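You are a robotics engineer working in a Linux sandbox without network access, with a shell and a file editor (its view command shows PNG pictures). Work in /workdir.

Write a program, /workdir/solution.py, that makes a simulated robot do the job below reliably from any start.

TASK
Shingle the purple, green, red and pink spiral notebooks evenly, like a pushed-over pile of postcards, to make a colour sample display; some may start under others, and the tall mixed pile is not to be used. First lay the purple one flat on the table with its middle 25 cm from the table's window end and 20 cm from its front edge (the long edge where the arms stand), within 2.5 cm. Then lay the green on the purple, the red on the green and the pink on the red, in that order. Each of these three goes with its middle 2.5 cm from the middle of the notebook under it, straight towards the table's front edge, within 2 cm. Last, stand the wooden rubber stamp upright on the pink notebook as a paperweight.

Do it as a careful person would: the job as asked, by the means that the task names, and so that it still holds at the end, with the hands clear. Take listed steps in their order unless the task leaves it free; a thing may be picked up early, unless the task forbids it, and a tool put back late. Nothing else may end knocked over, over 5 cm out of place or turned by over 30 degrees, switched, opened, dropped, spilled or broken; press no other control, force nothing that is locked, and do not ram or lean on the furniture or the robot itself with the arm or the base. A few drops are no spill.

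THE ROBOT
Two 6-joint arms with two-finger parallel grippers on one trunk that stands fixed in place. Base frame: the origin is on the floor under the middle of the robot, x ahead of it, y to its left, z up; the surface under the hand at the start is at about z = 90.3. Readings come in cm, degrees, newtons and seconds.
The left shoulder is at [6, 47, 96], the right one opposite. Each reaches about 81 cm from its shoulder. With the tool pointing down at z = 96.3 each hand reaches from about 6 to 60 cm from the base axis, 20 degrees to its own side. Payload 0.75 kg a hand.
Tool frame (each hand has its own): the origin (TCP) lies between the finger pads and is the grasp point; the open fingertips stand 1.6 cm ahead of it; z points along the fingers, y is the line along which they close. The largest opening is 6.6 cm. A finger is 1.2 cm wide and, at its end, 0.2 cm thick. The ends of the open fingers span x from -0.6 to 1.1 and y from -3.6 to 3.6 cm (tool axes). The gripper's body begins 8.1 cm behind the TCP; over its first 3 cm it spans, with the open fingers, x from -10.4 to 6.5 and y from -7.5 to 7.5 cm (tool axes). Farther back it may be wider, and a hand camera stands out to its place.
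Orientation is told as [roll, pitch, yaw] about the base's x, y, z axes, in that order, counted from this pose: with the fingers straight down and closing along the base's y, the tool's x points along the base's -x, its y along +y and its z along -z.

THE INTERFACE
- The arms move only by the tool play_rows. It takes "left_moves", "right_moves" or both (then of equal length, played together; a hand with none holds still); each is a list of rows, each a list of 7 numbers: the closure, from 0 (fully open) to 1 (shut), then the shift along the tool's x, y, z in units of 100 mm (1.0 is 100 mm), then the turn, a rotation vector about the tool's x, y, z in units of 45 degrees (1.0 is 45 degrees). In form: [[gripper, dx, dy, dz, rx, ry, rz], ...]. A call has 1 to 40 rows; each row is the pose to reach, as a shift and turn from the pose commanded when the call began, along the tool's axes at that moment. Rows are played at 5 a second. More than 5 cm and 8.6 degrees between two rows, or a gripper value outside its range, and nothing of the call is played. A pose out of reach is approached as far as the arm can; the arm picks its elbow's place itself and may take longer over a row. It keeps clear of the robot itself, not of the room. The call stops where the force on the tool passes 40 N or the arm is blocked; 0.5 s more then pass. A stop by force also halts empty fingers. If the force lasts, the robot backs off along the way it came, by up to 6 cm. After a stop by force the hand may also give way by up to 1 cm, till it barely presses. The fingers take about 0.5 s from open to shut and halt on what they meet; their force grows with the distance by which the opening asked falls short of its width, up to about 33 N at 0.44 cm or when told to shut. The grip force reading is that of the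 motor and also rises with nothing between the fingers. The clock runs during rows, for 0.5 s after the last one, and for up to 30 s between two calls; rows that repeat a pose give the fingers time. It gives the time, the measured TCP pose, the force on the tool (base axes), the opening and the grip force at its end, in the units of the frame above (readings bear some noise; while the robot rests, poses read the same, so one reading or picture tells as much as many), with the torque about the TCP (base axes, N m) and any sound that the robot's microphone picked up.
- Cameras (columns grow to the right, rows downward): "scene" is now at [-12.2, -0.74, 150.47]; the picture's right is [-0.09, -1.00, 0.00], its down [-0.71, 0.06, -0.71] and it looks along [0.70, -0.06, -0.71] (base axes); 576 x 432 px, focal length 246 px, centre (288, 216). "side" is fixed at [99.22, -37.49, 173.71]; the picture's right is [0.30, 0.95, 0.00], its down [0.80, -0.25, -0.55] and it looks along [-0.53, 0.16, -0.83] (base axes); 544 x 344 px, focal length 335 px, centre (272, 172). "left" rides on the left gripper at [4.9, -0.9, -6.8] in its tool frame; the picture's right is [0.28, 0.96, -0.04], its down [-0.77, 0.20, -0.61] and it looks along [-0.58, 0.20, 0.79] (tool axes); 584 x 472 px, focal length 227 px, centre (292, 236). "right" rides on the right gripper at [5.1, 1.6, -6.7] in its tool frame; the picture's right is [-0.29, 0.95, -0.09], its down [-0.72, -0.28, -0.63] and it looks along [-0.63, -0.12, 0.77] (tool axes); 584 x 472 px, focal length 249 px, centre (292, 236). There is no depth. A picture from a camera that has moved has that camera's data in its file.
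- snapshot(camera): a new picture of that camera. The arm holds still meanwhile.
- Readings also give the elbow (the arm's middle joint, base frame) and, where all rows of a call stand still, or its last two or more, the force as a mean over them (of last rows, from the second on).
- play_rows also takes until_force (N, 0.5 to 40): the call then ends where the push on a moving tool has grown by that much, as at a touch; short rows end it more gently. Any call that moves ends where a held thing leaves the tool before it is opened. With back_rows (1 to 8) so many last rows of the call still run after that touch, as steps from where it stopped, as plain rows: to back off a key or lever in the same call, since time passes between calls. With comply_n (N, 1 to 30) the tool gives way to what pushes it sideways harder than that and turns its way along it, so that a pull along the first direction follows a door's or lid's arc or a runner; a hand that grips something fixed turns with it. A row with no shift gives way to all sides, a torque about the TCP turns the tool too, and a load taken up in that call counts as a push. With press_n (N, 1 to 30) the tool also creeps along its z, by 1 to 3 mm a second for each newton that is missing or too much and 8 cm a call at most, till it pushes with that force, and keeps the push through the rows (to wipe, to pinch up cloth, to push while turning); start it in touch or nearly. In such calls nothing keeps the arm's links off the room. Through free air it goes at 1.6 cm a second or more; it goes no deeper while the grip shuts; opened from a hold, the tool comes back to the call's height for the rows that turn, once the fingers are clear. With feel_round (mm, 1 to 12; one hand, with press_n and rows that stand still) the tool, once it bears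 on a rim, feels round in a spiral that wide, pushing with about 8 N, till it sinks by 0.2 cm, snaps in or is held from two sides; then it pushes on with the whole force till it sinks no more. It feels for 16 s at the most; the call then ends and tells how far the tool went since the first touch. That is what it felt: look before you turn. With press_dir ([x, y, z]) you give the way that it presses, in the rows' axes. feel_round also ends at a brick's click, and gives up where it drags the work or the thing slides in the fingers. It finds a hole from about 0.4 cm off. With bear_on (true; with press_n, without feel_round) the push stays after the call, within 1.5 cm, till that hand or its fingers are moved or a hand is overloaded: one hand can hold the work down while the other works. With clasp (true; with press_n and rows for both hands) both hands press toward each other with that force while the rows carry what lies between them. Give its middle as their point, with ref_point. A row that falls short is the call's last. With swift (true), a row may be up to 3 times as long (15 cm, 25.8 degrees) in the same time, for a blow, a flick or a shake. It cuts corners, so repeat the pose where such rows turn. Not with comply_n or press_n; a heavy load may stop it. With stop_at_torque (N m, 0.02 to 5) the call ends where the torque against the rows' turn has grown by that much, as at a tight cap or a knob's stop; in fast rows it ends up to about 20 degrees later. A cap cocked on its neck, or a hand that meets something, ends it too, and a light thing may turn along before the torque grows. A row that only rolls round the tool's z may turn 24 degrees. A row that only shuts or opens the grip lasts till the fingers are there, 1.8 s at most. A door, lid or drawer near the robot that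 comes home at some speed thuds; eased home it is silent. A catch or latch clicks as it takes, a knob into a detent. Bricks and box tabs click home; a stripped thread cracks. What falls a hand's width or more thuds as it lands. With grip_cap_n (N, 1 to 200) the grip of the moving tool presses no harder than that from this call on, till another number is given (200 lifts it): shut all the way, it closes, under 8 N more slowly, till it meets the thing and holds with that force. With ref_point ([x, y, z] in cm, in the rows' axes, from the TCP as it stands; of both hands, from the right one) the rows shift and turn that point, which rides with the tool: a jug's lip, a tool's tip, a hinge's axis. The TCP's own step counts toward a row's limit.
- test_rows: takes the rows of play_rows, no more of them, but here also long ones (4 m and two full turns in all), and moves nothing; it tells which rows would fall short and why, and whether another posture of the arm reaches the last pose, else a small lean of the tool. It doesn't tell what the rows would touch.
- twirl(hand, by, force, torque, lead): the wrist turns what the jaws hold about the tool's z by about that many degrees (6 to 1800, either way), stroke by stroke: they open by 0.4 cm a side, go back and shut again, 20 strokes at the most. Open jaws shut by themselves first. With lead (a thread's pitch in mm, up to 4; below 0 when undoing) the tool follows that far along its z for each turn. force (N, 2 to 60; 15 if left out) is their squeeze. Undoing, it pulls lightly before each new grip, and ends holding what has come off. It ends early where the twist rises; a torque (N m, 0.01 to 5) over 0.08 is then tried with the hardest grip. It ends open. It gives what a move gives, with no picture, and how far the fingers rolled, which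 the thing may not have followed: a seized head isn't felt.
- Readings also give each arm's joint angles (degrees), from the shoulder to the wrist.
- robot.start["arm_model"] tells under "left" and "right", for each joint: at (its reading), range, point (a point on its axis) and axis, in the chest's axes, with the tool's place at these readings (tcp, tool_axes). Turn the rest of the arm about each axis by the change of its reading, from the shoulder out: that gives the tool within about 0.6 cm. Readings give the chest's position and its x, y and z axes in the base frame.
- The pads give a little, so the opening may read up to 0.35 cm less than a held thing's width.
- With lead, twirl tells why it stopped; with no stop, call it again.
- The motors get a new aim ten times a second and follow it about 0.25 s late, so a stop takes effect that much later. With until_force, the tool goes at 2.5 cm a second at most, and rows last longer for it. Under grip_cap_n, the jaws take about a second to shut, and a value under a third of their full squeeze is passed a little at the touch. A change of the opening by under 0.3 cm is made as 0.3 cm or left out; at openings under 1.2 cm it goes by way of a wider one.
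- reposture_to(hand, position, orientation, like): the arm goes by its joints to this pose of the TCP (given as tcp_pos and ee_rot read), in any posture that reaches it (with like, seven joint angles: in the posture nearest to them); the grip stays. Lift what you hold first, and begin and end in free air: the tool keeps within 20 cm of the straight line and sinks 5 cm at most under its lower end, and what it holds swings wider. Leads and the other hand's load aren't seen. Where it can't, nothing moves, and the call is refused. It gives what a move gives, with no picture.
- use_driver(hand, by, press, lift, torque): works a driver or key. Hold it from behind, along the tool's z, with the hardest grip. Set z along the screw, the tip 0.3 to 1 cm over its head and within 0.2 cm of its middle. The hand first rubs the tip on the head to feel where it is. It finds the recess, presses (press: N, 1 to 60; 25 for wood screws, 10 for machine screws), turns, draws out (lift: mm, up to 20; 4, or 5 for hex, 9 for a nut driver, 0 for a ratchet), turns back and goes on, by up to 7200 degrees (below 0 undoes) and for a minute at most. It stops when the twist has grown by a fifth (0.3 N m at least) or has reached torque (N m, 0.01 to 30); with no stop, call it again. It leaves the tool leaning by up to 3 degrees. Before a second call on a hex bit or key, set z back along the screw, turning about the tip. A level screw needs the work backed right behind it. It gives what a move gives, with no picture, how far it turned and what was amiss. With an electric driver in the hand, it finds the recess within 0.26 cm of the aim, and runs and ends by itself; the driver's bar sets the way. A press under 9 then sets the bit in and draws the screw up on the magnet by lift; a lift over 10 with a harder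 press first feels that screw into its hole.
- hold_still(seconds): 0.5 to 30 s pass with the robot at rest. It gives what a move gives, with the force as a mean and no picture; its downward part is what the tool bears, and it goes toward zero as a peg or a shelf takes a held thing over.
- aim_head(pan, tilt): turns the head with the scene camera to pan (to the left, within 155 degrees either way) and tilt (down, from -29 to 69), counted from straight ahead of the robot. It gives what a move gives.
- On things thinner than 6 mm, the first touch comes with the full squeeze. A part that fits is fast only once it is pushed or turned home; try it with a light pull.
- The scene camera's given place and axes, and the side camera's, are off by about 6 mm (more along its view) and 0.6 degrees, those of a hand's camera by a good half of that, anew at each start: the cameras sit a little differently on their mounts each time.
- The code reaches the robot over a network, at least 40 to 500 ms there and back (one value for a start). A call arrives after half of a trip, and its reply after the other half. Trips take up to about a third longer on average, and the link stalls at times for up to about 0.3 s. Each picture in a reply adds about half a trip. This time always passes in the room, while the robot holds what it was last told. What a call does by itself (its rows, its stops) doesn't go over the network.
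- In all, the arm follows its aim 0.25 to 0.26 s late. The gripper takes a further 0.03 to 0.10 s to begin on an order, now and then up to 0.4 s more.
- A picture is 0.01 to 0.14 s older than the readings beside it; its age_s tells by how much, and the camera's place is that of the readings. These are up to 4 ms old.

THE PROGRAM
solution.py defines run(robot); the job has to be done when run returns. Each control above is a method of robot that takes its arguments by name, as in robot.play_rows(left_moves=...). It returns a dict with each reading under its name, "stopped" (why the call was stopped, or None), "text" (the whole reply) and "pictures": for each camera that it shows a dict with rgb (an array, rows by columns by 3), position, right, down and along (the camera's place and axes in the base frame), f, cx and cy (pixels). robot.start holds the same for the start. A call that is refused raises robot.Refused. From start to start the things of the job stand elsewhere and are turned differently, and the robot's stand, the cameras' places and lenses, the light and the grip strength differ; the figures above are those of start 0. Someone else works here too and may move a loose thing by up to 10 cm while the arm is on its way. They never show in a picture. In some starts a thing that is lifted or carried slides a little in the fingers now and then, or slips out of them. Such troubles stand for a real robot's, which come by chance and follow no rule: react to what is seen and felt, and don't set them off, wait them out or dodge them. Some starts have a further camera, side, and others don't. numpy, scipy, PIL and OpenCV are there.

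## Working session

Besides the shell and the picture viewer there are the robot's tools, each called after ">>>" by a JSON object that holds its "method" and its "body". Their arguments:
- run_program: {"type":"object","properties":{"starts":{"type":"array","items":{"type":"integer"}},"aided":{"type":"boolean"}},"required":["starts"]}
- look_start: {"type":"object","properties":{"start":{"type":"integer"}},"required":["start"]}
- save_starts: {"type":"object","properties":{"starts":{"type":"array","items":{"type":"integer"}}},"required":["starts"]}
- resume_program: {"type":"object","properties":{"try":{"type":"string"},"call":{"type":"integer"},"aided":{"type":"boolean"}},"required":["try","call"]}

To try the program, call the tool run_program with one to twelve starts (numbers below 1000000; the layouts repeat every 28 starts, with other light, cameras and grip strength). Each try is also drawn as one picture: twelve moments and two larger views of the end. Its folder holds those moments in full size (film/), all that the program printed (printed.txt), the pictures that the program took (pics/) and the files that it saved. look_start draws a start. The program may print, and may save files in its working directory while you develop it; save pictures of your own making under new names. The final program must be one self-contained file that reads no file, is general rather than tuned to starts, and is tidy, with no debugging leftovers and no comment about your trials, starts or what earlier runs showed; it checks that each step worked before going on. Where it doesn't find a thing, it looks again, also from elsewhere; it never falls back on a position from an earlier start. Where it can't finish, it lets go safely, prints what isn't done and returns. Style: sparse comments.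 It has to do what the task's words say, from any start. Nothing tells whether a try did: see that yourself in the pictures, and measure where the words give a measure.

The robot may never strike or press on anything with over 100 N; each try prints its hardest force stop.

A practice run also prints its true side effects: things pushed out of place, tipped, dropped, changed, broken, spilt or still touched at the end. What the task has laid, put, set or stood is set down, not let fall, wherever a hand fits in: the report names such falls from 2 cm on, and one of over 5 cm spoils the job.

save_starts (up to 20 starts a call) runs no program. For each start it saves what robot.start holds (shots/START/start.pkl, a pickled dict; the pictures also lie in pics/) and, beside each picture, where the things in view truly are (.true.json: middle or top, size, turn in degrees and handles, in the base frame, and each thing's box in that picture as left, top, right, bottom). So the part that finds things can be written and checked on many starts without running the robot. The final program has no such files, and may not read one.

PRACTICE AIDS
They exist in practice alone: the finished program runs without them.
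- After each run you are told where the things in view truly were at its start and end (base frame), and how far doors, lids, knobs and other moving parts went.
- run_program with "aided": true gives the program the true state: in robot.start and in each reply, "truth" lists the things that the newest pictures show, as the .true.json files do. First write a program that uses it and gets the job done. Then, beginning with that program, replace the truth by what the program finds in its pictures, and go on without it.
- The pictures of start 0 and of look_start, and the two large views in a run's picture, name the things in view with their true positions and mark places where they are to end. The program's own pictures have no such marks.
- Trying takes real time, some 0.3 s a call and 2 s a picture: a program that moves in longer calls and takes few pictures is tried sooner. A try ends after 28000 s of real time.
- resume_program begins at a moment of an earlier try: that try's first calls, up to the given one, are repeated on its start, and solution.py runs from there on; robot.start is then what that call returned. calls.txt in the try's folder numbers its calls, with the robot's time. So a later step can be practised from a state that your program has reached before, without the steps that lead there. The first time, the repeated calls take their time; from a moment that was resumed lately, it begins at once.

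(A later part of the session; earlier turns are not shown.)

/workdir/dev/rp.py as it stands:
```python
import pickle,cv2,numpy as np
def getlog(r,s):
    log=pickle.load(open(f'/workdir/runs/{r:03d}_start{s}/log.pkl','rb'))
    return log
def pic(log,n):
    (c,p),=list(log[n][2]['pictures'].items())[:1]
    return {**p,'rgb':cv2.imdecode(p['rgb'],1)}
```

>>> {"method": "run_program", "body": {"starts": [700,701,702,703,704,705,706,707,708,709,710,711], "aided": true}}

```text
start 700: the program ran to its end; ended at 382 s after 268 calls; force stops 0; side effects: none; picture: runs/047_start700/film.png
truly, at the start (base frame, cm): spiral notebook middle [39.7, -28.6, 91.5], turned -91.0 degrees; packing table window end top [55.8, -15.6, 90.3], turned -91.0 degrees; spiral notebook middle [41.2, -28.6, 90.7], turned -91.0 degrees; spiral notebook middle [40.0, -1.6, 91.5], turned -91.0 degrees; spiral notebook middle [41.5, -1.3, 90.7], turned -91.0 degrees; rubber stamp middle [63.4, -20.6, 94.2], turned -87.0 degrees; notebook cover middle [40.0, -1.5, 91.9], turned to -0.0 degrees (shut 0.0, open 185.0); notebook cover middle [41.5, -1.5, 91.1], turned to -0.0 degrees (shut 0.0, open 185.0); notebook cover middle [39.7, -28.5, 91.9], turned to -0.0 degrees (shut 0.0, open 185.0); notebook cover middle [41.2, -28.5, 91.1], turned to -0.0 degrees (shut 0.0, open 185.0); tape end middle [38.7, -61.9, 100.9], its own corners [[34.3, -60.6, 99.2], [34.3, -63.0, 99.2], [43.0, -63.1, 102.9], [43.0, -60.7, 102.9]], 100% lying open; tape reel middle [44.1, -62.0, 97.7], turned to 0.1 degrees (shut 0.0, open 360.0); tape dispenser middle [42.1, -61.9, 94.9], turned -91.0 degrees; wire nippers middle [61.8, -48.1, 90.8], turned -94.0 degrees
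truly, at the end (base frame, cm): spiral notebook middle [47.7, -15.4, 90.7], turned -90.0 degrees; packing table window end top [55.8, -15.6, 90.3], turned -91.0 degrees; spiral notebook middle [45.8, -15.5, 91.5], turned -89.0 degrees; spiral notebook middle [43.3, -15.6, 92.3], turned -90.0 degrees; spiral notebook middle [40.9, -15.2, 93.1], turned -87.0 degrees; rubber stamp middle [42.3, -16.1, 97.4], turned -72.0 degrees; tape end middle [38.7, -61.9, 100.9], its own corners [[34.3, -60.6, 99.2], [34.3, -63.0, 99.2], [43.0, -63.1, 102.9], [43.0, -60.7, 102.9]], 100% lying open; tape reel middle [44.1, -62.0, 97.7], turned to 0.1 degrees (shut 0.0, open 360.0); tape dispenser middle [42.1, -61.9, 94.9], turned -91.0 degrees; notebook cover middle [41.0, -15.4, 93.5], turned to -0.0 degrees (shut 0.0, open 185.0); notebook cover middle [43.3, -15.4, 92.7], turned to -0.0 degrees (shut 0.0, open 185.0); notebook cover middle [45.8, -15.4, 91.9], turned to -0.0 degrees (shut 0.0, open 185.0); wire nippers middle [61.8, -48.1, 90.8], turned -94.0 degrees; notebook cover middle [47.7, -15.2, 91.1], turned to -0.0 degrees (shut 0.0, open 185.0); nipper handle middle [60.2, -51.9, 90.8], turned to -0.0 degrees (shut 0.0, open 16.0)
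truly, parts that move: notebook cover turns from 0 (shut) to 185 (open) degrees: -0 at the start, -0 to -0 on the way, -0 at the end; notebook cover turns from 0 (shut) to 185 (open) degrees: -0 at the start, -0 to -0 on the way, -0 at the end; notebook cover turns from 0 (shut) to 185 (open) degrees: -0 at the start, -0 to -0 on the way, -0 at the end; notebook cover turns from 0 (shut) to 185 (open) degrees: -0 at the start, -0 to -0 on the way, -0 at the end; tape reel turns from 0 (shut) to 360 (open) degrees: 0.1 at the start, 0.1 to 0.1 on the way, 0.1 at the end; nipper handle turns from 0 (shut) to 16 (open) degrees: -0 at the start, -0 to -0 on the way, -0 at the end; notebook cover turns from 0 (shut) to 185 (open) degrees: -0 at the start, -0 to -0 on the way, -0 at the end; notebook cover turns from 0 (shut) to 185 (open) degrees: -0 at the start, -0 to -0 on the way, -0 at the end
Done.

start 701: the program ran to its end; ended at 371 s after 252 calls; force stops 0; side effects: none; picture: runs/047_start701/film.png
truly, at the start (base frame, cm): spiral notebook middle [38.4, -21.7, 91.6], turned -88.0 degrees; packing table window end top [54.0, -8.1, 90.5], turned -88.0 degrees; spiral notebook middle [39.9, -21.7, 90.8], turned -88.0 degrees; spiral notebook middle [37.6, 5.3, 91.6], turned -88.0 degrees; spiral notebook middle [39.1, 5.7, 90.8], turned -88.0 degrees; rubber stamp middle [58.8, -10.6, 94.4], turned -28.0 degrees; notebook cover middle [38.4, -21.5, 92.0], turned to -0.0 degrees (shut 0.0, open 185.0); notebook cover middle [37.6, 5.4, 92.0], turned to -0.0 degrees (shut 0.0, open 185.0); notebook cover middle [39.9, -21.5, 91.2], turned to -0.0 degrees (shut 0.0, open 185.0); notebook cover middle [39.1, 5.5, 91.2], turned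 to -0.0 degrees (shut 0.0, open 185.0); tape end middle [38.6, -55.0, 101.0], its own corners [[34.2, -53.9, 99.3], [34.3, -56.3, 99.3], [43.0, -56.1, 103.0], [42.9, -53.7, 103.0]], 100% lying open; tape reel middle [44.0, -54.9, 97.8], turned to 0.1 degrees (shut 0.0, open 360.0); tape dispenser middle [42.0, -54.9, 95.1], turned -89.0 degrees; wire nippers middle [64.9, -40.0, 91.0], turned -119.0 degrees; nipper handle middle [61.8, -42.8, 91.0], turned to -0.0 degrees (shut 0.0, open 16.0)
truly, at the end (base frame, cm): spiral notebook middle [46.3, -8.7, 90.8], turned -85.0 degrees; packing table window end top [54.0, -8.1, 90.5], turned -88.0 degrees; spiral notebook middle [44.4, -9.3, 91.6], turned -87.0 degrees; spiral notebook middle [42.2, -9.6, 92.4], turned -87.0 degrees; spiral notebook middle [40.0, -9.3, 93.2], turned -84.0 degrees; rubber stamp middle [41.2, -9.6, 97.5], turned -16.0 degrees; tape end middle [38.6, -55.0, 101.0], its own corners [[34.2, -53.9, 99.3], [34.3, -56.3, 99.3], [43.0, -56.1, 103.0], [42.9, -53.7, 103.0]], 100% lying open; tape reel middle [44.0, -54.9, 97.8], turned to 0.1 degrees (shut 0.0, open 360.0); tape dispenser middle [42.0, -54.9, 95.1], turned -89.0 degrees; notebook cover middle [40.0, -9.5, 93.6], turned to -0.0 degrees (shut 0.0, open 185.0); nipper handle middle [61.8, -42.8, 91.0], turned to -0.0 degrees (shut 0.0, open 16.0); notebook cover middle [42.2, -9.4, 92.8], turned to -0.0 degrees (shut 0.0, open 185.0); notebook cover middle [44.4, -9.2, 92.0], turned to -0.0 degrees (shut 0.0, open 185.0); wire nippers middle [64.9, -40.0, 91.0], turned -119.0 degrees; notebook cover middle [65.1, -57.1, 95.2], turned to -0.0 degrees (shut 0.0, open 185.0); spiral notebook middle [65.1, -57.0, 94.8], turned -82.0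 degrees
truly, parts that move: notebook cover turns from 0 (shut) to 185 (open) degrees: -0 at the start, -0 to -0 on the way, -0 at the end; notebook cover turns from 0 (shut) to 185 (open) degrees: -0 at the start, -0 to -0 on the way, -0 at the end; notebook cover turns from 0 (shut) to 185 (open) degrees: -0 at the start, -0 to -0 on the way, -0 at the end; notebook cover turns from 0 (shut) to 185 (open) degrees: -0 at the start, -0 to -0 on the way, -0 at the end; tape reel turns from 0 (shut) to 360 (open) degrees: 0.1 at the start, 0.1 to 0.1 on the way, 0.1 at the end; nipper handle turns from 0 (shut) to 16 (open) degrees: -0 at the start, -0 to -0 on the way, -0 at the end; notebook cover turns from 0 (shut) to 185 (open) degrees: -0 at the start, -0 to -0 on the way, -0 at the end; notebook cover turns from 0 (shut) to 185 (open) degrees: -0 at the start, -0 to -0 on the way, -0 at the end
Done.

start 702: the program ran to its end; ended at 382 s after 227 calls; force stops 0; side effects: none; picture: runs/047_start702/film.png
truly, at the start (base frame, cm): spiral notebook middle [34.7, -21.6, 91.6], turned -92.0 degrees; packing table window end top [51.1, -9.0, 90.4], turned -92.0 degrees; spiral notebook middle [36.2, -21.7, 90.8], turned -92.0 degrees; spiral notebook middle [35.7, 5.4, 91.6], turned -92.0 degrees; spiral notebook middle [37.2, 5.7, 90.8], turned -92.0 degrees; rubber stamp middle [60.8, -31.5, 94.3], turned -70.0 degrees; notebook cover middle [35.7, 5.6, 92.0], turned to -0.0 degrees (shut 0.0, open 185.0); notebook cover middle [37.2, 5.5, 91.2], turned to -0.0 degrees (shut 0.0, open 185.0); tape reel middle [38.1, -55.0, 97.8], turned to 0.1 degrees (shut 0.0, open 360.0); tape end middle [32.7, -54.8, 101.0], its own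 corners [[28.4, -53.4, 99.3], [28.3, -55.8, 99.3], [37.0, -56.2, 103.0], [37.1, -53.8, 103.0]], 100% lying open; nipper handle middle [53.3, -44.0, 90.9], turned to -0.0 degrees (shut 0.0, open 16.0); tape dispenser middle [36.1, -54.9, 95.0], turned -92.0 degrees; wire nippers middle [56.9, -42.0, 90.9], turned -132.0 degrees; notebook cover middle [34.7, -21.4, 92.0], turned to -0.0 degrees (shut 0.0, open 185.0); notebook cover middle [36.2, -21.5, 91.2], turned to -0.0 degrees (shut 0.0, open 185.0); notebook cover middle [59.0, -58.7, 95.2], turned to -0.0 degrees (shut 0.0, open 185.0)
truly, at the end (base frame, cm): spiral notebook middle [43.1, -9.6, 90.8], turned -93.0 degrees; packing table window end top [51.1, -9.0, 90.4], turned -92.0 degrees; spiral notebook middle [41.1, -9.6, 91.6], turned -91.0 degrees; spiral notebook middle [38.5, -9.5, 92.4], turned -91.0 degrees; spiral notebook middle [36.3, -9.2, 93.2], turned -92.0 degrees; rubber stamp middle [37.6, -9.9, 97.5], turned -36.0 degrees; tape end middle [32.7, -54.8, 101.0], its own corners [[28.4, -53.4, 99.3], [28.3, -55.8, 99.3], [37.0, -56.2, 103.0], [37.1, -53.8, 103.0]], 100% lying open; tape reel middle [38.1, -55.0, 97.8], turned to 0.1 degrees (shut 0.0, open 360.0); tape dispenser middle [36.1, -54.9, 95.0], turned -92.0 degrees; nipper handle middle [53.3, -44.0, 90.9], turned to -0.0 degrees (shut 0.0, open 16.0); wire nippers middle [56.9, -42.0, 90.9], turned -132.0 degrees; notebook cover middle [59.0, -58.7, 95.2], turned to -0.0 degrees (shut 0.0, open 185.0); spiral notebook middle [59.0, -58.5, 94.8], turned -86.0 degrees; notebook cover middle [58.8, -59.2, 94.4], turned to -0.0 degrees (shut 0.0, open 185.0); spiral notebook middle [58.8, -59.3, 94.0], turned -85.0 degrees;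 notebook cover middle [58.8, -59.0, 93.6], turned to -0.0 degrees (shut 0.0, open 185.0)
truly, parts that move: notebook cover turns from 0 (shut) to 185 (open) degrees: -0 at the start, -0 to -0 on the way, -0 at the end; notebook cover turns from 0 (shut) to 185 (open) degrees: -0 at the start, -0 to -0 on the way, -0 at the end; tape reel turns from 0 (shut) to 360 (open) degrees: 0.1 at the start, 0.1 to 0.1 on the way, 0.1 at the end; nipper handle turns from 0 (shut) to 16 (open) degrees: -0 at the start, -0 to -0 on the way, -0 at the end; notebook cover turns from 0 (shut) to 185 (open) degrees: -0 at the start, -0 to -0 on the way, -0 at the end; notebook cover turns from 0 (shut) to 185 (open) degrees: -0 at the start, -0 to -0 on the way, -0 at the end; notebook cover turns from 0 (shut) to 185 (open) degrees: -0 at the start, -0 to -0 on the way, -0 at the end; notebook cover turns from 0 (shut) to 185 (open) degrees: -0 at the start, -0 to -0 on the way, -0 at the end
Done.

start 703: the program ran to its end; ended at 342 s after 249 calls; force stops 0; side effects: none; picture: runs/047_start703/film.png
truly, at the start (base frame, cm): spiral notebook middle [35.1, -28.2, 90.9], turned -92.0 degrees; packing table window end top [51.6, -15.7, 89.7], turned -92.0 degrees; spiral notebook middle [36.6, -28.2, 90.1], turned -92.0 degrees; spiral notebook middle [36.2, -1.2, 90.9], turned -92.0 degrees; spiral notebook middle [37.7, -0.9, 90.1], turned -92.0 degrees; rubber stamp middle [56.4, -21.2, 93.6], turned -64.0 degrees; tape end middle [33.1, -61.4, 100.3], its own corners [[28.8, -60.0, 98.6], [28.7, -62.4, 98.6], [37.3, -62.8, 102.3], [37.4, -60.4, 102.3]], 100% lying open; tape reel middle [38.5, -61.6, 97.1], turned to 0.1 degrees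 (shut 0.0, open 360.0); notebook cover middle [35.1, -28.0, 91.3], turned to -0.0 degrees (shut 0.0, open 185.0); notebook cover middle [36.6, -28.1, 90.5], turned to -0.0 degrees (shut 0.0, open 185.0); tape dispenser middle [36.5, -61.5, 94.3], turned -93.0 degrees; wire nippers middle [55.7, -52.2, 90.2], turned -110.0 degrees; nipper handle middle [53.1, -55.4, 90.2], turned to -0.0 degrees (shut 0.0, open 16.0); notebook cover middle [59.4, -65.3, 94.4], turned to -0.0 degrees (shut 0.0, open 185.0); spiral notebook middle [59.3, -65.2, 94.0], turned -86.0 degrees; spiral notebook middle [59.2, -66.0, 93.2], turned -86.0 degrees
truly, at the end (base frame, cm): spiral notebook middle [44.1, -16.4, 90.1], turned -90.0 degrees; packing table window end top [51.6, -15.7, 89.7], turned -92.0 degrees; spiral notebook middle [41.4, -16.6, 90.9], turned -88.0 degrees; spiral notebook middle [39.3, -16.6, 91.7], turned -89.0 degrees; spiral notebook middle [36.8, -16.2, 92.4], turned -88.0 degrees; rubber stamp middle [38.7, -16.6, 96.8], turned -48.0 degrees; tape end middle [33.1, -61.4, 100.3], its own corners [[28.8, -60.0, 98.6], [28.7, -62.4, 98.6], [37.3, -62.8, 102.3], [37.4, -60.4, 102.3]], 100% lying open; tape reel middle [38.5, -61.6, 97.1], turned to 0.1 degrees (shut 0.0, open 360.0); tape dispenser middle [36.5, -61.5, 94.3], turned -93.0 degrees; nipper handle middle [53.1, -55.4, 90.2], turned to -0.0 degrees (shut 0.0, open 16.0); wire nippers middle [55.7, -52.2, 90.2], turned -110.0 degrees; notebook cover middle [36.8, -16.4, 92.8], turned to -0.0 degrees (shut 0.0, open 185.0); notebook cover middle [39.3, -16.4, 92.1], turned to -0.0 degrees (shut 0.0, open 185.0); notebook cover middle [41.4, -16.4, 91.3], turned to -0.0 degrees (shut 0.0, open 185.0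); notebook cover middle [44.1, -16.2, 90.5], turned to -0.0 degrees (shut 0.0, open 185.0); notebook cover middle [59.4, -65.3, 94.4], turned to -0.0 degrees (shut 0.0, open 185.0)
truly, parts that move: tape reel turns from 0 (shut) to 360 (open) degrees: 0.1 at the start, 0.1 to 0.1 on the way, 0.1 at the end; notebook cover turns from 0 (shut) to 185 (open) degrees: -0 at the start, -0 to -0 on the way, -0 at the end; notebook cover turns from 0 (shut) to 185 (open) degrees: -0 at the start, -0 to -0 on the way, -0 at the end; nipper handle turns from 0 (shut) to 16 (open) degrees: -0 at the start, -0 to -0 on the way, -0 at the end; notebook cover turns from 0 (shut) to 185 (open) degrees: -0 at the start, -0 to -0 on the way, -0 at the end; notebook cover turns from 0 (shut) to 185 (open) degrees: -0 at the start, -0 to -0 on the way, -0 at the end; notebook cover turns from 0 (shut) to 185 (open) degrees: -0 at the start, -0 to -0 on the way, -0 at the end; notebook cover turns from 0 (shut) to 185 (open) degrees: -0 at the start, -0 to -0 on the way, -0 at the end
Done.

start 704: the program ran to its end; ended at 386 s after 242 calls; force stops 0; side effects: none; picture: runs/047_start704/film.png
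truly, at the start (base frame, cm): spiral notebook middle [41.2, -25.7, 92.0], turned -94.0 degrees; packing table window end top [58.2, -13.8, 90.9], turned -94.0 degrees; spiral notebook middle [42.7, -25.8, 91.2], turned -94.0 degrees; spiral notebook middle [43.2, 1.2, 92.0], turned -94.0 degrees; spiral notebook middle [44.8, 1.4, 91.2], turned -94.0 degrees; rubber stamp middle [67.7, -21.7, 94.8], turned -32.0 degrees; notebook cover middle [43.3, 1.4, 92.4], turned to -0.0 degrees (shut 0.0, open 185.0); notebook cover middle [41.2, -25.6, 92.4], turned to -0.0 degrees (shut 0.0, open 185.0); notebook cover middle [44.8, 1.2, 91.6], turned to -0.0 degrees (shut 0.0, open 185.0); notebook cover middle [42.7, -25.7, 91.6], turned to -0.0 degrees (shut 0.0, open 185.0); tape end middle [38.0, -58.8, 101.4], its own corners [[33.8, -57.3, 99.7], [33.6, -59.7, 99.7], [42.2, -60.4, 103.4], [42.4, -58.0, 103.4]], 100% lying open; tape reel middle [43.4, -59.3, 98.2], turned to 0.1 degrees (shut 0.0, open 360.0); tape dispenser middle [41.4, -59.1, 95.5], turned -95.0 degrees; wire nippers middle [62.3, -52.5, 91.4], turned -77.0 degrees; nipper handle middle [61.9, -56.7, 91.4], turned to -0.0 degrees (shut 0.0, open 16.0); notebook cover middle [64.1, -63.7, 95.6], turned to -0.0 degrees (shut 0.0, open 185.0)
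truly, at the end (base frame, cm): spiral notebook middle [49.9, -14.0, 91.2], turned -92.0 degrees; packing table window end top [58.2, -13.8, 90.9], turned -94.0 degrees; spiral notebook middle [47.8, -14.2, 92.0], turned -92.0 degrees; spiral notebook middle [45.3, -14.2, 92.8], turned -92.0 degrees; spiral notebook middle [42.7, -13.6, 93.6], turned -91.0 degrees; rubber stamp middle [44.4, -14.4, 98.0], turned -14.0 degrees; tape reel middle [43.4, -59.3, 98.2], turned to 0.1 degrees (shut 0.0, open 360.0); tape dispenser middle [41.4, -59.1, 95.5], turned -95.0 degrees; notebook cover middle [42.7, -13.8, 94.0], turned to -0.0 degrees (shut 0.0, open 185.0); notebook cover middle [45.3, -14.0, 93.2], turned to -0.0 degrees (shut 0.0, open 185.0); wire nippers middle [62.3, -52.5, 91.4], turned -77.0 degrees; notebook cover middle [47.9, -14.0, 92.4], turned to -0.0 degrees (shut 0.0, open 185.0); nipper handle middle [61.9, -56.7, 91.4], turned to -0.0 degrees (shut 0.0, open 16.0); notebook cover middle [50.0, -13.8, 91.6], turned to -0.0 degrees (shut 0.0, open 185.0); notebook cover middle [64.1, -63.7, 95.6], turned to -0.0 degrees (shut 0.0, open 185.0); spiral notebook middle [64.1, -63.6, 95.2], turned -88.0 degrees
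truly, parts that move: notebook cover turns from 0 (shut) to 185 (open) degrees: -0 at the start, -0 to -0 on the way, -0 at the end; notebook cover turns from 0 (shut) to 185 (open) degrees: -0 at the start, -0 to -0 on the way, -0 at the end; notebook cover turns from 0 (shut) to 185 (open) degrees: -0 at the start, -0 to -0 on the way, -0 at the end; notebook cover turns from 0 (shut) to 185 (open) degrees: -0 at the start, -0 to -0 on the way, -0 at the end; tape reel turns from 0 (shut) to 360 (open) degrees: 0.1 at the start, 0.1 to 0.1 on the way, 0.1 at the end; nipper handle turns from 0 (shut) to 16 (open) degrees: -0 at the start, -0 to -0 on the way, -0 at the end; notebook cover turns from 0 (shut) to 185 (open) degrees: -0 at the start, -0 to -0 on the way, -0 at the end; notebook cover turns from 0 (shut) to 185 (open) degrees: -0 at the start, -0 to -0 on the way, -0 at the end
Done.

start 705: the program ran to its end; ended at 358 s after 222 calls; force stops 0; side effects: none; picture: runs/047_start705/film.png
truly, at the start (base frame, cm): spiral notebook middle [38.6, -22.4, 91.6], turned -87.0 degrees; packing table window end top [53.9, -8.4, 90.5], turned -87.0 degrees; spiral notebook middle [40.1, -22.3, 90.8], turned -87.0 degrees; spiral notebook middle [37.1, 4.6, 91.6], turned -87.0 degrees; spiral notebook middle [38.6, 5.0, 90.8], turned -87.0 degrees; rubber stamp middle [59.1, -26.4, 94.4], turned 80.0 degrees; notebook cover middle [37.1, 4.7, 92.0], turned to -0.0 degrees (shut 0.0, open 185.0); notebook cover middle [38.6, 4.8, 91.2], turned to -0.0 degrees (shut 0.0, open 185.0); notebook cover middle [38.6, -22.2, 92.0], turned to -0.0 degrees (shut 0.0, open 185.0); notebook cover middle [40.1, -22.1, 91.2], turned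 to -0.0 degrees (shut 0.0, open 185.0); tape reel middle [45.1, -55.4, 97.9], turned to 0.1 degrees (shut 0.0, open 360.0); tape dispenser middle [43.1, -55.5, 95.1], turned -87.0 degrees; wire nippers middle [61.7, -39.0, 91.0], turned -116.0 degrees; nipper handle middle [58.8, -42.0, 91.0], turned to -0.0 degrees (shut 0.0, open 16.0); ink pad middle [70.1, -4.2, 91.3], turned -38.0 degrees
truly, at the end (base frame, cm): spiral notebook middle [46.2, -9.0, 90.8], turned -84.0 degrees; packing table window end top [53.9, -8.4, 90.5], turned -87.0 degrees; spiral notebook middle [44.1, -9.5, 91.6], turned -84.0 degrees; spiral notebook middle [41.6, -9.8, 92.4], turned -84.0 degrees; spiral notebook middle [39.0, -9.5, 93.2], turned -84.0 degrees; rubber stamp middle [41.6, -10.3, 97.6], turned 104.0 degrees; tape reel middle [45.1, -55.4, 97.9], turned to 0.1 degrees (shut 0.0, open 360.0); tape dispenser middle [43.1, -55.5, 95.1], turned -87.0 degrees; notebook cover middle [39.0, -9.7, 93.6], turned to -0.0 degrees (shut 0.0, open 185.0); nipper handle middle [58.8, -42.0, 91.0], turned to -0.0 degrees (shut 0.0, open 16.0); notebook cover middle [41.6, -9.6, 92.8], turned to -0.0 degrees (shut 0.0, open 185.0); wire nippers middle [61.7, -39.0, 91.0], turned -116.0 degrees; notebook cover middle [44.0, -9.3, 92.0], turned to -0.0 degrees (shut 0.0, open 185.0); notebook cover middle [46.2, -8.8, 91.2], turned to -0.0 degrees (shut 0.0, open 185.0)
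truly, parts that move: notebook cover turns from 0 (shut) to 185 (open) degrees: -0 at the start, -0 to -0 on the way, -0 at the end; notebook cover turns from 0 (shut) to 185 (open) degrees: -0 at the start, -0 to -0 on the way, -0 at the end; notebook cover turns from 0 (shut) to 185 (open) degrees: -0 at the start, -0 to -0 on the way, -0 at the end; notebook cover turns from 0 (shut) to 185 (open) degrees: -0 at the start, -0 to -0 on the way, -0 at the end; tape reel turns from 0 (shut) to 360 (open) degrees: 0.1 at the start, 0.1 to 0.1 on the way, 0.1 at the end; nipper handle turns from 0 (shut) to 16 (open) degrees: -0 at the start, -0 to -0 on the way, -0 at the end; notebook cover turns from 0 (shut) to 185 (open) degrees: -0 at the start, -0 to -0 on the way, -0 at the end; notebook cover turns from 0 (shut) to 185 (open) degrees: -0 at the start, -0 to -0 on the way, -0 at the end
Done.

start 706: the program ran to its end; ended at 365 s after 248 calls; force stops 0; side effects: none; picture: runs/047_start706/film.png
truly, at the start (base frame, cm): spiral notebook middle [36.8, -25.8, 90.6], turned -92.0 degrees; packing table window end top [53.3, -13.2, 89.5], turned -92.0 degrees; spiral notebook middle [38.3, -25.8, 89.8], turned -92.0 degrees; spiral notebook middle [37.8, 1.2, 90.6], turned -92.0 degrees; spiral notebook middle [39.3, 1.5, 89.8], turned -92.0 degrees; rubber stamp middle [64.4, -22.6, 93.4], turned 103.0 degrees; notebook cover middle [37.8, 1.4, 91.0], turned to -0.0 degrees (shut 0.0, open 185.0); notebook cover middle [39.3, 1.3, 90.2], turned to -0.0 degrees (shut 0.0, open 185.0); notebook cover middle [36.8, -25.6, 91.0], turned to -0.0 degrees (shut 0.0, open 185.0); notebook cover middle [38.3, -25.6, 90.2], turned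 to -0.0 degrees (shut 0.0, open 185.0); tape end middle [34.9, -59.0, 100.1], its own corners [[30.5, -57.6, 98.4], [30.4, -60.0, 98.4], [39.1, -60.3, 102.0], [39.2, -57.9, 102.0]], 100% lying open; tape reel middle [40.2, -59.2, 96.9], turned to 0.1 degrees (shut 0.0, open 360.0); tape dispenser middle [38.2, -59.1, 94.1], turned -92.0 degrees; wire nippers middle [59.0, -46.2, 90.0], turned -87.0 degrees; nipper handle middle [57.8, -50.2, 90.0], turned to -0.0 degrees (shut 0.0, open 16.0)
truly, at the end (base frame, cm): spiral notebook middle [45.1, -13.8, 89.8], turned -88.0 degrees; packing table window end top [53.3, -13.2, 89.5], turned -92.0 degrees; spiral notebook middle [42.9, -14.1, 90.6], turned -88.0 degrees; spiral notebook middle [40.4, -14.2, 91.4], turned -89.0 degrees; spiral notebook middle [37.4, -13.8, 92.2], turned -90.0 degrees; rubber stamp middle [39.9, -14.6, 96.6], turned 120.0 degrees; tape end middle [34.9, -59.0, 100.1], its own corners [[30.5, -57.6, 98.4], [30.4, -60.0, 98.4], [39.1, -60.3, 102.0], [39.2, -57.9, 102.0]], 100% lying open; tape reel middle [40.2, -59.2, 96.9], turned to 0.1 degrees (shut 0.0, open 360.0); tape dispenser middle [38.2, -59.1, 94.1], turned -92.0 degrees; notebook cover middle [37.4, -14.0, 92.6], turned to -0.0 degrees (shut 0.0, open 185.0); notebook cover middle [40.4, -14.0, 91.8], turned to -0.0 degrees (shut 0.0, open 185.0); wire nippers middle [59.0, -46.2, 90.0], turned -87.0 degrees; nipper handle middle [57.8, -50.2, 90.0], turned to -0.0 degrees (shut 0.0, open 16.0); notebook cover middle [42.9, -13.9, 91.0], turned to -0.0 degrees (shut 0.0, open 185.0); notebook cover middle [45.1, -13.6, 90.2], turned to -0.0 degrees (shut 0.0, open 185.0); notebook cover middle [61.1, -62.9, 94.2], turned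 to -0.0 degrees (shut 0.0, open 185.0)
truly, parts that move: notebook cover turns from 0 (shut) to 185 (open) degrees: -0 at the start, -0 to -0 on the way, -0 at the end; notebook cover turns from 0 (shut) to 185 (open) degrees: -0 at the start, -0 to -0 on the way, -0 at the end; notebook cover turns from 0 (shut) to 185 (open) degrees: -0 at the start, -0 to -0 on the way, -0 at the end; notebook cover turns from 0 (shut) to 185 (open) degrees: -0 at the start, -0 to -0 on the way, -0 at the end; tape reel turns from 0 (shut) to 360 (open) degrees: 0.1 at the start, 0.1 to 0.1 on the way, 0.1 at the end; nipper handle turns from 0 (shut) to 16 (open) degrees: -0 at the start, -0 to -0 on the way, -0 at the end; notebook cover turns from 0 (shut) to 185 (open) degrees: -0 at the start, -0 to -0 on the way, -0 at the end; notebook cover turns from 0 (shut) to 185 (open) degrees: -0 at the start, -0 to -0 on the way, -0 at the end
Done.

start 707: the program ran to its end; ended at 395 s after 236 calls; force stops 0; side effects: none; picture: runs/047_start707/film.png
truly, at the start (base frame, cm): spiral notebook middle [42.8, -3.0, 91.3], turned -91.0 degrees; packing table window end top [59.1, 9.9, 90.2], turned -91.0 degrees; spiral notebook middle [44.3, -3.0, 90.5], turned -91.0 degrees; spiral notebook middle [43.3, 24.0, 91.3], turned -91.0 degrees; spiral notebook middle [44.8, 24.3, 90.5], turned -91.0 degrees; rubber stamp middle [60.4, -10.6, 94.1], turned -59.0 degrees; notebook cover middle [42.8, -2.8, 91.7], turned to -0.0 degrees (shut 0.0, open 185.0); notebook cover middle [44.3, -2.8, 90.9], turned to -0.0 degrees (shut 0.0, open 185.0); notebook cover middle [43.3, 24.2, 91.7], turned to -0.0 degrees (shut 0.0, open 185.0); notebook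 cover middle [44.8, 24.2, 90.9], turned to -0.0 degrees (shut 0.0, open 185.0); tape reel middle [46.9, -36.3, 97.5], turned to 0.1 degrees (shut 0.0, open 360.0); tape dispenser middle [44.9, -36.3, 94.8], turned -91.0 degrees
truly, at the end (base frame, cm): spiral notebook middle [50.7, 10.1, 90.5], turned -94.0 degrees; packing table window end top [59.1, 9.9, 90.2], turned -91.0 degrees; spiral notebook middle [48.8, 10.1, 91.3], turned -91.0 degrees; spiral notebook middle [46.1, 10.2, 92.1], turned -91.0 degrees; spiral notebook middle [43.5, 10.8, 92.9], turned -91.0 degrees; rubber stamp middle [45.4, 10.2, 97.2], turned -37.0 degrees; tape end middle [41.6, -36.2, 100.7], its own corners [[37.2, -34.9, 99.0], [37.2, -37.3, 99.0], [45.8, -37.5, 102.7], [45.9, -35.1, 102.7]], 100% lying open; tape reel middle [46.9, -36.3, 97.5], turned to 0.1 degrees (shut 0.0, open 360.0); tape dispenser middle [44.9, -36.3, 94.8], turned -91.0 degrees; wrapping film sheet middle [43.3, -60.1, 90.2], its own corners [[31.6, -42.7, 90.2], [29.5, -76.0, 90.2], [55.0, -77.6, 90.2], [57.1, -44.3, 90.2]], 100% lying open; wrapping film sheet middle [43.4, -60.2, 90.2], its own corners [[31.5, -42.9, 90.2], [29.7, -76.2, 90.2], [55.3, -77.6, 90.2], [57.1, -44.3, 90.2]], 100% lying open; wrapping film sheet middle [43.5, -60.5, 90.2], its own corners [[31.5, -43.2, 90.2], [29.9, -76.5, 90.2], [55.5, -77.8, 90.2], [57.1, -44.4, 90.2]], 100% lying open; notebook cover middle [43.5, 10.6, 93.3], turned to -0.0 degrees (shut 0.0, open 185.0); notebook cover middle [66.0, -46.1, 95.7], turned to -0.0 degrees (shut 0.0, open 185.0); spiral notebook middle [66.1, -46.2, 95.3], turned -63.0 degrees; notebook cover middle [46.1, 10.4, 92.5], turned to -0.0 degrees (shut 0.0, open 185.0)
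truly, parts that move: notebook cover turns from 0 (shut) to 185 (open) degrees: -0 at the start, -0 to -0 on the way, -0 at the end; notebook cover turns from 0 (shut) to 185 (open) degrees: -0 at the start, -0 to -0 on the way, -0 at the end; notebook cover turns from 0 (shut) to 185 (open) degrees: -0 at the start, -0 to -0 on the way, -0 at the end; notebook cover turns from 0 (shut) to 185 (open) degrees: -0 at the start, -0 to -0 on the way, -0 at the end; tape reel turns from 0 (shut) to 360 (open) degrees: 0.1 at the start, 0.1 to 0.1 on the way, 0.1 at the end; notebook cover turns from 0 (shut) to 185 (open) degrees: -0 at the start, -0 to -0 on the way, -0 at the end; notebook cover turns from 0 (shut) to 185 (open) degrees: -0 at the start, -0 to -0 on the way, -0 at the end; nipper handle turns from 0 (shut) to 16 (open) degrees: -0 at the start, -0 to -0 on the way, -0 at the end
Done.

start 708: the program ran to its end; ended at 365 s after 212 calls; force stops 0; side effects: none; picture: runs/047_start708/film.png
truly, at the start (base frame, cm): spiral notebook middle [35.2, -28.0, 91.8], turned -91.0 degrees; packing table window end top [51.5, -15.3, 90.7], turned -91.0 degrees; spiral notebook middle [36.7, -28.1, 91.0], turned -91.0 degrees; spiral notebook middle [35.9, -1.0, 91.8], turned -91.0 degrees; spiral notebook middle [37.4, -0.7, 91.0], turned -91.0 degrees; rubber stamp middle [57.5, -16.7, 94.6], turned -81.0 degrees; notebook cover middle [35.2, -27.9, 92.2], turned to -0.0 degrees (shut 0.0, open 185.0); notebook cover middle [36.7, -27.9, 91.4], turned to -0.0 degrees (shut 0.0, open 185.0); tape end middle [33.7, -61.2, 101.3], its own corners [[29.3, -59.9, 99.6], [29.3, -62.3, 99.6], [37.9, -62.6, 103.2], [38.0, -60.2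, 103.2]], 100% lying open; tape reel middle [39.1, -61.4, 98.0], turned to 0.1 degrees (shut 0.0, open 360.0); tape dispenser middle [37.1, -61.4, 95.3], turned -92.0 degrees; wire nippers middle [64.0, -53.2, 91.2], turned -110.0 degrees; marker pen middle [65.0, -26.9, 91.6], turned -82.0 degrees; nipper handle middle [61.3, -56.4, 91.2], turned to -0.0 degrees (shut 0.0, open 16.0); notebook cover middle [60.0, -64.8, 95.4], turned to -0.0 degrees (shut 0.0, open 185.0); spiral notebook middle [60.0, -64.6, 95.0], turned -85.0 degrees
truly, at the end (base frame, cm): spiral notebook middle [43.5, -15.2, 91.0], turned -91.0 degrees; packing table window end top [51.5, -15.3, 90.7], turned -91.0 degrees; spiral notebook middle [41.0, -15.2, 91.8], turned -91.0 degrees; spiral notebook middle [38.4, -15.2, 92.6], turned -90.0 degrees; spiral notebook middle [35.9, -14.7, 93.4], turned -89.0 degrees; rubber stamp middle [38.4, -15.6, 97.8], turned -67.0 degrees; tape end middle [33.7, -61.2, 101.3], its own corners [[29.3, -59.9, 99.6], [29.3, -62.3, 99.6], [37.9, -62.6, 103.2], [38.0, -60.2, 103.2]], 100% lying open; tape reel middle [39.1, -61.4, 98.0], turned to 0.1 degrees (shut 0.0, open 360.0); tape dispenser middle [37.1, -61.4, 95.3], turned -92.0 degrees; notebook cover middle [35.9, -14.9, 93.8], turned to -0.0 degrees (shut 0.0, open 185.0); notebook cover middle [38.4, -15.0, 93.0], turned to -0.0 degrees (shut 0.0, open 185.0); notebook cover middle [41.0, -15.1, 92.2], turned to -0.0 degrees (shut 0.0, open 185.0); notebook cover middle [43.5, -15.1, 91.4], turned to -0.0 degrees (shut 0.0, open 185.0); nipper handle middle [61.3, -56.4, 91.2], turned to -0.0 degrees (shut 0.0, open 16.0); wire nippers middle [64.0, -53.2, 91.2], turned -110.0 degrees; notebook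 cover middle [60.0, -64.8, 95.4], turned to -0.0 degrees (shut 0.0, open 185.0)
truly, parts that move: notebook cover turns from 0 (shut) to 185 (open) degrees: -0 at the start, -0 to -0 on the way, -0 at the end; notebook cover turns from 0 (shut) to 185 (open) degrees: -0 at the start, -0 to -0 on the way, -0 at the end; tape reel turns from 0 (shut) to 360 (open) degrees: 0.1 at the start, 0.1 to 0.1 on the way, 0.1 at the end; nipper handle turns from 0 (shut) to 16 (open) degrees: -0 at the start, -0 to -0 on the way, -0 at the end; notebook cover turns from 0 (shut) to 185 (open) degrees: -0 at the start, -0 to -0 on the way, -0 at the end; notebook cover turns from 0 (shut) to 185 (open) degrees: -0 at the start, -0 to -0 on the way, -0 at the end; notebook cover turns from 0 (shut) to 185 (open) degrees: -0 at the start, -0 to -0 on the way, -0 at the end; notebook cover turns from 0 (shut) to 185 (open) degrees: -0 at the start, -0 to -0 on the way, -0 at the end
Done.

start 709: the program ran to its end; ended at 340 s after 229 calls; force stops 0; side effects: none; picture: runs/047_start709/film.png
truly, at the start (base frame, cm): spiral notebook middle [35.2, -26.1, 90.2], turned -91.0 degrees; packing table window end top [51.4, -13.2, 89.0], turned -91.0 degrees; spiral notebook middle [36.7, -26.1, 89.4], turned -91.0 degrees; spiral notebook middle [35.8, 0.9, 90.2], turned -91.0 degrees; spiral notebook middle [37.3, 1.3, 89.4], turned -91.0 degrees; rubber stamp middle [54.2, -12.8, 92.9], turned -141.0 degrees; notebook cover middle [35.8, 1.1, 90.6], turned to -0.0 degrees (shut 0.0, open 185.0); notebook cover middle [37.3, 1.1, 89.8], turned to -0.0 degrees (shut 0.0, open 185.0); notebook cover middle [35.2, -25.9, 90.6], turned to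 -0.0 degrees (shut 0.0, open 185.0); notebook cover middle [36.7, -25.9, 89.8], turned to -0.0 degrees (shut 0.0, open 185.0); tape end middle [33.7, -59.3, 99.6], its own corners [[29.4, -58.0, 97.9], [29.3, -60.4, 97.9], [38.0, -60.6, 101.6], [38.1, -58.2, 101.6]], 100% lying open; tape reel middle [39.1, -59.4, 96.4], turned to 0.1 degrees (shut 0.0, open 360.0); wire nippers middle [55.5, -45.9, 89.5], turned -78.0 degrees; tape dispenser middle [37.1, -59.4, 93.6], turned -92.0 degrees; nipper handle middle [55.0, -50.0, 89.5], turned to -0.0 degrees (shut 0.0, open 16.0); notebook cover middle [60.1, -62.8, 93.7], turned to -0.0 degrees (shut 0.0, open 185.0)
truly, at the end (base frame, cm): spiral notebook middle [43.6, -13.9, 89.4], turned -89.0 degrees; packing table window end top [51.4, -13.2, 89.0], turned -91.0 degrees; spiral notebook middle [41.0, -14.3, 90.2], turned -90.0 degrees; spiral notebook middle [38.5, -14.4, 91.0], turned -87.0 degrees; spiral notebook middle [35.9, -14.0, 91.7], turned -88.0 degrees; rubber stamp middle [38.5, -14.3, 96.1], turned -131.0 degrees; tape end middle [33.7, -59.3, 99.6], its own corners [[29.4, -58.0, 97.9], [29.3, -60.4, 97.9], [38.0, -60.6, 101.6], [38.1, -58.2, 101.6]], 100% lying open; tape reel middle [39.1, -59.4, 96.4], turned to 0.1 degrees (shut 0.0, open 360.0); tape dispenser middle [37.1, -59.4, 93.6], turned -92.0 degrees; wire nippers middle [55.5, -45.9, 89.5], turned -78.0 degrees; notebook cover middle [35.9, -14.2, 92.1], turned to -0.0 degrees (shut 0.0, open 185.0); nipper handle middle [55.0, -50.0, 89.5], turned to -0.0 degrees (shut 0.0, open 16.0); notebook cover middle [38.5, -14.2, 91.4], turned to -0.0 degrees (shut 0.0, open 185.0); notebook cover middle [41.0, -14.2, 90.6], turned to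 -0.0 degrees (shut 0.0, open 185.0); notebook cover middle [43.6, -13.7, 89.8], turned to -0.0 degrees (shut 0.0, open 185.0); notebook cover middle [60.1, -62.8, 93.7], turned to -0.0 degrees (shut 0.0, open 185.0)
truly, parts that move: notebook cover turns from 0 (shut) to 185 (open) degrees: -0 at the start, -0 to -0 on the way, -0 at the end; notebook cover turns from 0 (shut) to 185 (open) degrees: -0 at the start, -0 to -0 on the way, -0 at the end; notebook cover turns from 0 (shut) to 185 (open) degrees: -0 at the start, -0 to -0 on the way, -0 at the end; notebook cover turns from 0 (shut) to 185 (open) degrees: -0 at the start, -0 to -0 on the way, -0 at the end; tape reel turns from 0 (shut) to 360 (open) degrees: 0.1 at the start, 0.1 to 0.1 on the way, 0.1 at the end; nipper handle turns from 0 (shut) to 16 (open) degrees: -0 at the start, -0 to -0 on the way, -0 at the end; notebook cover turns from 0 (shut) to 185 (open) degrees: -0 at the start, -0 to -0 on the way, -0 at the end; notebook cover turns from 0 (shut) to 185 (open) degrees: -0 at the start, -0 to -0 on the way, -0 at the end
Done.

start 710: the program ran to its end; ended at 346 s after 248 calls; force stops 0; side effects: none; picture: runs/047_start710/film.png
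truly, at the start (base frame, cm): spiral notebook middle [36.9, -23.9, 91.0], turned -87.0 degrees; packing table window end top [52.1, -9.8, 89.9], turned -87.0 degrees; spiral notebook middle [38.4, -23.8, 90.2], turned -87.0 degrees; spiral notebook middle [35.4, 3.0, 91.0], turned -87.0 degrees; spiral notebook middle [36.8, 3.5, 90.2], turned -87.0 degrees; rubber stamp middle [60.4, -14.5, 93.7], turned 169.0 degrees; notebook cover middle [35.3, 3.2, 91.4], turned to -0.0 degrees (shut 0.0, open 185.0); notebook cover middle [36.9, -23.8, 91.4], turned to -0.0 degrees (shut 0.0, open 185.0); notebook cover middle [36.8, 3.3, 90.6], turned to -0.0 degrees (shut 0.0, open 185.0); notebook cover middle [38.4, -23.7, 90.6], turned to -0.0 degrees (shut 0.0, open 185.0); tape reel middle [43.6, -56.9, 97.2], turned to 0.1 degrees (shut 0.0, open 360.0); tape dispenser middle [41.6, -57.0, 94.4], turned -87.0 degrees; ink pad middle [65.0, -1.1, 90.7], turned -139.0 degrees; wire nippers middle [66.2, -48.8, 90.3], turned -82.0 degrees
truly, at the end (base frame, cm): spiral notebook middle [44.2, -10.3, 90.2], turned -85.0 degrees; packing table window end top [52.1, -9.8, 89.9], turned -87.0 degrees; spiral notebook middle [41.8, -10.5, 91.0], turned -85.0 degrees; spiral notebook middle [39.4, -10.8, 91.8], turned -86.0 degrees; spiral notebook middle [36.7, -10.7, 92.6], turned -86.0 degrees; rubber stamp middle [38.9, -11.2, 96.9], turned -174.0 degrees; tape end middle [38.2, -57.2, 100.4], its own corners [[33.8, -56.2, 98.7], [33.9, -58.6, 98.7], [42.6, -58.1, 102.4], [42.4, -55.7, 102.4]], 100% lying open; tape reel middle [43.6, -56.9, 97.2], turned to 0.1 degrees (shut 0.0, open 360.0); tape dispenser middle [41.6, -57.0, 94.4], turned -87.0 degrees; notebook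 cover middle [36.7, -10.9, 93.0], turned to -0.0 degrees (shut 0.0, open 185.0); notebook cover middle [39.3, -10.6, 92.2], turned to -0.0 degrees (shut 0.0, open 185.0); notebook cover middle [41.8, -10.4, 91.4], turned to -0.0 degrees (shut 0.0, open 185.0); notebook cover middle [44.2, -10.2, 90.6], turned to -0.0 degrees (shut 0.0, open 185.0); wire nippers middle [66.2, -48.8, 90.3], turned -82.0 degrees
truly, parts that move: notebook cover turns from 0 (shut) to 185 (open) degrees: -0 at the start, -0 to -0 on the way, -0 at the end; notebook cover turns from 0 (shut) to 185 (open) degrees: -0 at the start, -0 to -0 on the way, -0 at the end; notebook cover turns from 0 (shut) to 185 (open) degrees: -0 at the start, -0 to -0 on the way, -0 at the end; notebook cover turns from 0 (shut) to 185 (open) degrees: -0 at the start, -0 to -0 on the way, -0 at the end; tape reel turns from 0 (shut) to 360 (open) degrees: 0.1 at the start, 0.1 to 0.1 on the way, 0.1 at the end; notebook cover turns from 0 (shut) to 185 (open) degrees: -0 at the start, -0 to -0 on the way, -0 at the end; nipper handle turns from 0 (shut) to 16 (open) degrees: -0 at the start, -0 to -0 on the way, -0 at the end; notebook cover turns from 0 (shut) to 185 (open) degrees: -0 at the start, -0 to -0 on the way, -0 at the end
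Done.

start 711: the program ran to its end; ended at 357 s after 233 calls; force stops 0; side effects: none; picture: runs/047_start711/film.png
truly, at the start (base frame, cm): spiral notebook middle [39.4, -23.6, 90.3], turned -90.0 degrees; packing table window end top [55.4, -10.3, 89.2], turned -90.0 degrees; spiral notebook middle [40.9, -23.6, 89.5], turned -90.0 degrees; spiral notebook middle [39.3, 3.4, 90.3], turned -90.0 degrees; spiral notebook middle [40.8, 3.8, 89.5], turned -90.0 degrees; rubber stamp middle [59.4, -23.3, 93.1], turned -170.0 degrees; notebook cover middle [39.3, 3.6, 90.7], turned to -0.0 degrees (shut 0.0, open 185.0); notebook cover middle [40.8, 3.6, 89.9], turned to -0.0 degrees (shut 0.0, open 185.0); notebook cover middle [39.4, -23.4, 90.7], turned to -0.0 degrees (shut 0.0, open 185.0); notebook cover middle [40.9, -23.4, 89.9], turned to -0.0 degrees (shut 0.0, open 185.0); tape end middle [38.8, -56.8, 99.7], its own corners [[34.5, -55.6, 98.0], [34.5, -58.0, 98.0], [43.1, -58.0, 101.7], [43.1, -55.6, 101.7]], 100% lying open; ink pad middle [69.5, 1.6, 90.0], turned -127.0 degrees; tape reel middle [44.2, -56.8, 96.5], turned to 0.1 degrees (shut 0.0, open 360.0); tape dispenser middle [42.2, -56.8, 93.8], turned -90.0 degrees
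truly, at the end (base frame, cm): spiral notebook middle [48.0, -10.8, 89.5], turned -85.0 degrees; packing table window end top [55.4, -10.3, 89.2], turned -90.0 degrees; spiral notebook middle [45.5, -11.4, 90.3], turned -85.0 degrees; spiral notebook middle [43.0, -11.6, 91.1], turned -86.0 degrees; spiral notebook middle [40.3, -11.5, 91.9], turned -86.0 degrees; rubber stamp middle [42.5, -12.3, 96.3], turned -150.0 degrees; tape end middle [38.8, -56.8, 99.7], its own corners [[34.5, -55.6, 98.0], [34.5, -58.0, 98.0], [43.1, -58.0, 101.7], [43.1, -55.6, 101.7]], 100% lying open; tape reel middle [44.2, -56.8, 96.5], turned to 0.1 degrees (shut 0.0, open 360.0); tape dispenser middle [42.2, -56.8, 93.8], turned -90.0 degrees; notebook cover middle [40.3, -11.7, 92.3], turned to -0.0 degrees (shut 0.0, open 185.0); notebook cover middle [43.0, -11.5, 91.5], turned to -0.0 degrees (shut 0.0, open 185.0); notebook cover middle [45.5, -11.2, 90.7], turned to -0.0 degrees (shut 0.0, open 185.0); notebook cover middle [48.0, -10.7, 89.9], turned to -0.0 degrees (shut 0.0, open 185.0); notebook cover middle [65.2, -59.6, 93.9], turned to -0.0 degrees (shut 0.0, open 185.0); spiral notebook middle [65.2, -59.5, 93.5], turned -83.0 degrees; notebook cover middle [65.1, -60.1, 93.1], turned to -0.0 degrees (shut 0.0, open 185.0)
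truly, parts that move: notebook cover turns from 0 (shut) to 185 (open) degrees: -0 at the start, -0 to -0 on the way, -0 at the end; notebook cover turns from 0 (shut) to 185 (open) degrees: -0 at the start, -0 to -0 on the way, -0 at the end; notebook cover turns from 0 (shut) to 185 (open) degrees: -0 at the start, -0 to -0 on the way, -0 at the end; notebook cover turns from 0 (shut) to 185 (open) degrees: -0 at the start, -0 to -0 on the way, -0 at the end; tape reel turns from 0 (shut) to 360 (open) degrees: 0.1 at the start, 0.1 to 0.1 on the way, 0.1 at the end; notebook cover turns from 0 (shut) to 185 (open) degrees: -0 at the start, -0 to -0 on the way, -0 at the end; notebook cover turns from 0 (shut) to 185 (open) degrees: -0 at the start, -0 to -0 on the way, -0 at the end; nipper handle turns from 0 (shut) to 16 (open) degrees: -0 at the start, -0 to -0 on the way, -0 at the end
Done.
```

```bash
cd /workdir/dev; python3 fin.py 47; grep -E "TROUBLE|LOST|SOUND|STOPPED|TWIST|NUDGED|PART" ../runs/047*/notes.txt | cut -c9-120; for f in p1 p2 p3; do cp $f.py ${f}_g.py; done; grep -h Setback ../runs/0{2[3-9],30,39}_*/printed.txt | cut -c1-110 | sort | uniq -c; grep -l Setback ../runs/0{1[0-9],2[0-9],30,39}_*/printed.txt | cut -d/ -f3 | tr '\n' ' '
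```

```text
47 700 (-0.1 0.1 y1 t0) (0.6 -0.1 y2 t0) (0.0 -0.1 y1 t0) (0.1 0.4 y4 t0) stamp [ 1.4 -0.9  4.3] 0
47 701 (0.3 -0.4 y3 t0) (0.6 -0.5 y1 t0) (0.3 -0.2 y1 t0) (0.3 0.4 y4 t0) stamp [ 1.2 -0.3  4.3] 0
47 702 (0.0 -0.9 y-1 t0) (0.5 -0.1 y1 t0) (-0.1 0.0 y1 t0) (0.3 0.2 y0 t0) stamp [ 1.3 -0.7  4.3] 0
47 703 (0.5 -1.0 y2 t0) (-0.2 -0.3 y4 t0) (0.4 -0.1 y3 t0) (-0.0 0.3 y4 t0) stamp [ 1.9 -0.3  4.4] 0
47 704 (-0.3 -0.8 y2 t0) (0.4 -0.4 y2 t0) (0.0 -0.2 y2 t0) (-0.1 0.4 y3 t0) stamp [ 1.8 -0.7  4.4] 0
47 705 (0.3 -0.2 y3 t0) (0.4 -0.4 y3 t0) (-0.0 -0.2 y3 t0) (-0.1 0.4 y3 t0) stamp [ 2.6 -0.9  4.4] 0
47 706 (-0.2 -0.9 y4 t0) (0.3 -0.4 y4 t0) (0.0 -0.2 y3 t0) (-0.5 0.3 y2 t0) stamp [ 2.5 -0.7  4.4] 0
47 707 (-0.4 0.0 y-3 t0) (0.6 -0.0 y0 t0) (-0.2 0.0 y0 t0) (-0.1 0.6 y0 t0) stamp [ 1.9 -0.6  4.3] 0
47 708 (0.0 -0.1 y0 t0) (0.0 -0.1 y0 t0) (-0.1 -0.1 y1 t0) (-0.0 0.4 y2 t0) stamp [ 2.5 -0.8  4.4] 0
47 709 (0.2 -0.9 y2 t0) (-0.1 -0.5 y1 t0) (0.0 -0.2 y4 t0) (-0.1 0.3 y3 t0) stamp [ 2.6 -0.2  4.4] 0
47 710 (0.1 -0.1 y2 t0) (0.1 -0.1 y2 t0) (0.1 -0.2 y1 t0) (-0.2 0.3 y1 t0) stamp [ 2.2 -0.6  4.3] 0
47 711 (0.6 -0.5 y5 t0) (-0.0 -0.6 y5 t0) (-0.0 -0.2 y4 t0) (-0.2 0.1 y4 t0) stamp [ 2.2 -0.8  4.4] 0
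[0.08, -0.13, 2.15] [0.27, 0.38, 1.63]
047_start703/notes.txt:86 121s TWIST -3.06
047_start703/notes.txt:182 252s NUDGED right tip [  8.83 -25.9    0.55] F [-9.1 -9.8 -1.2] open 0.0
047_start704/notes.txt:59 90s TWIST -7.58
      6 Setback: the green notebook is not where it was
      1 Setback: the pinch missed the red notebook
      3 Setback: the purple notebook is not to be seen
      1 Setback: the red notebook has moved
010_start18 010_start9 011_start9 013_start17 013_start20 013_start22 014_start20 014_start23 015_start20 015_start27 016_start0 017_start37 018_start37 020_start74 021_start101 021_start37 021_start88 022_start101 022_start37 022_start88 027_start519 039_start526 
```

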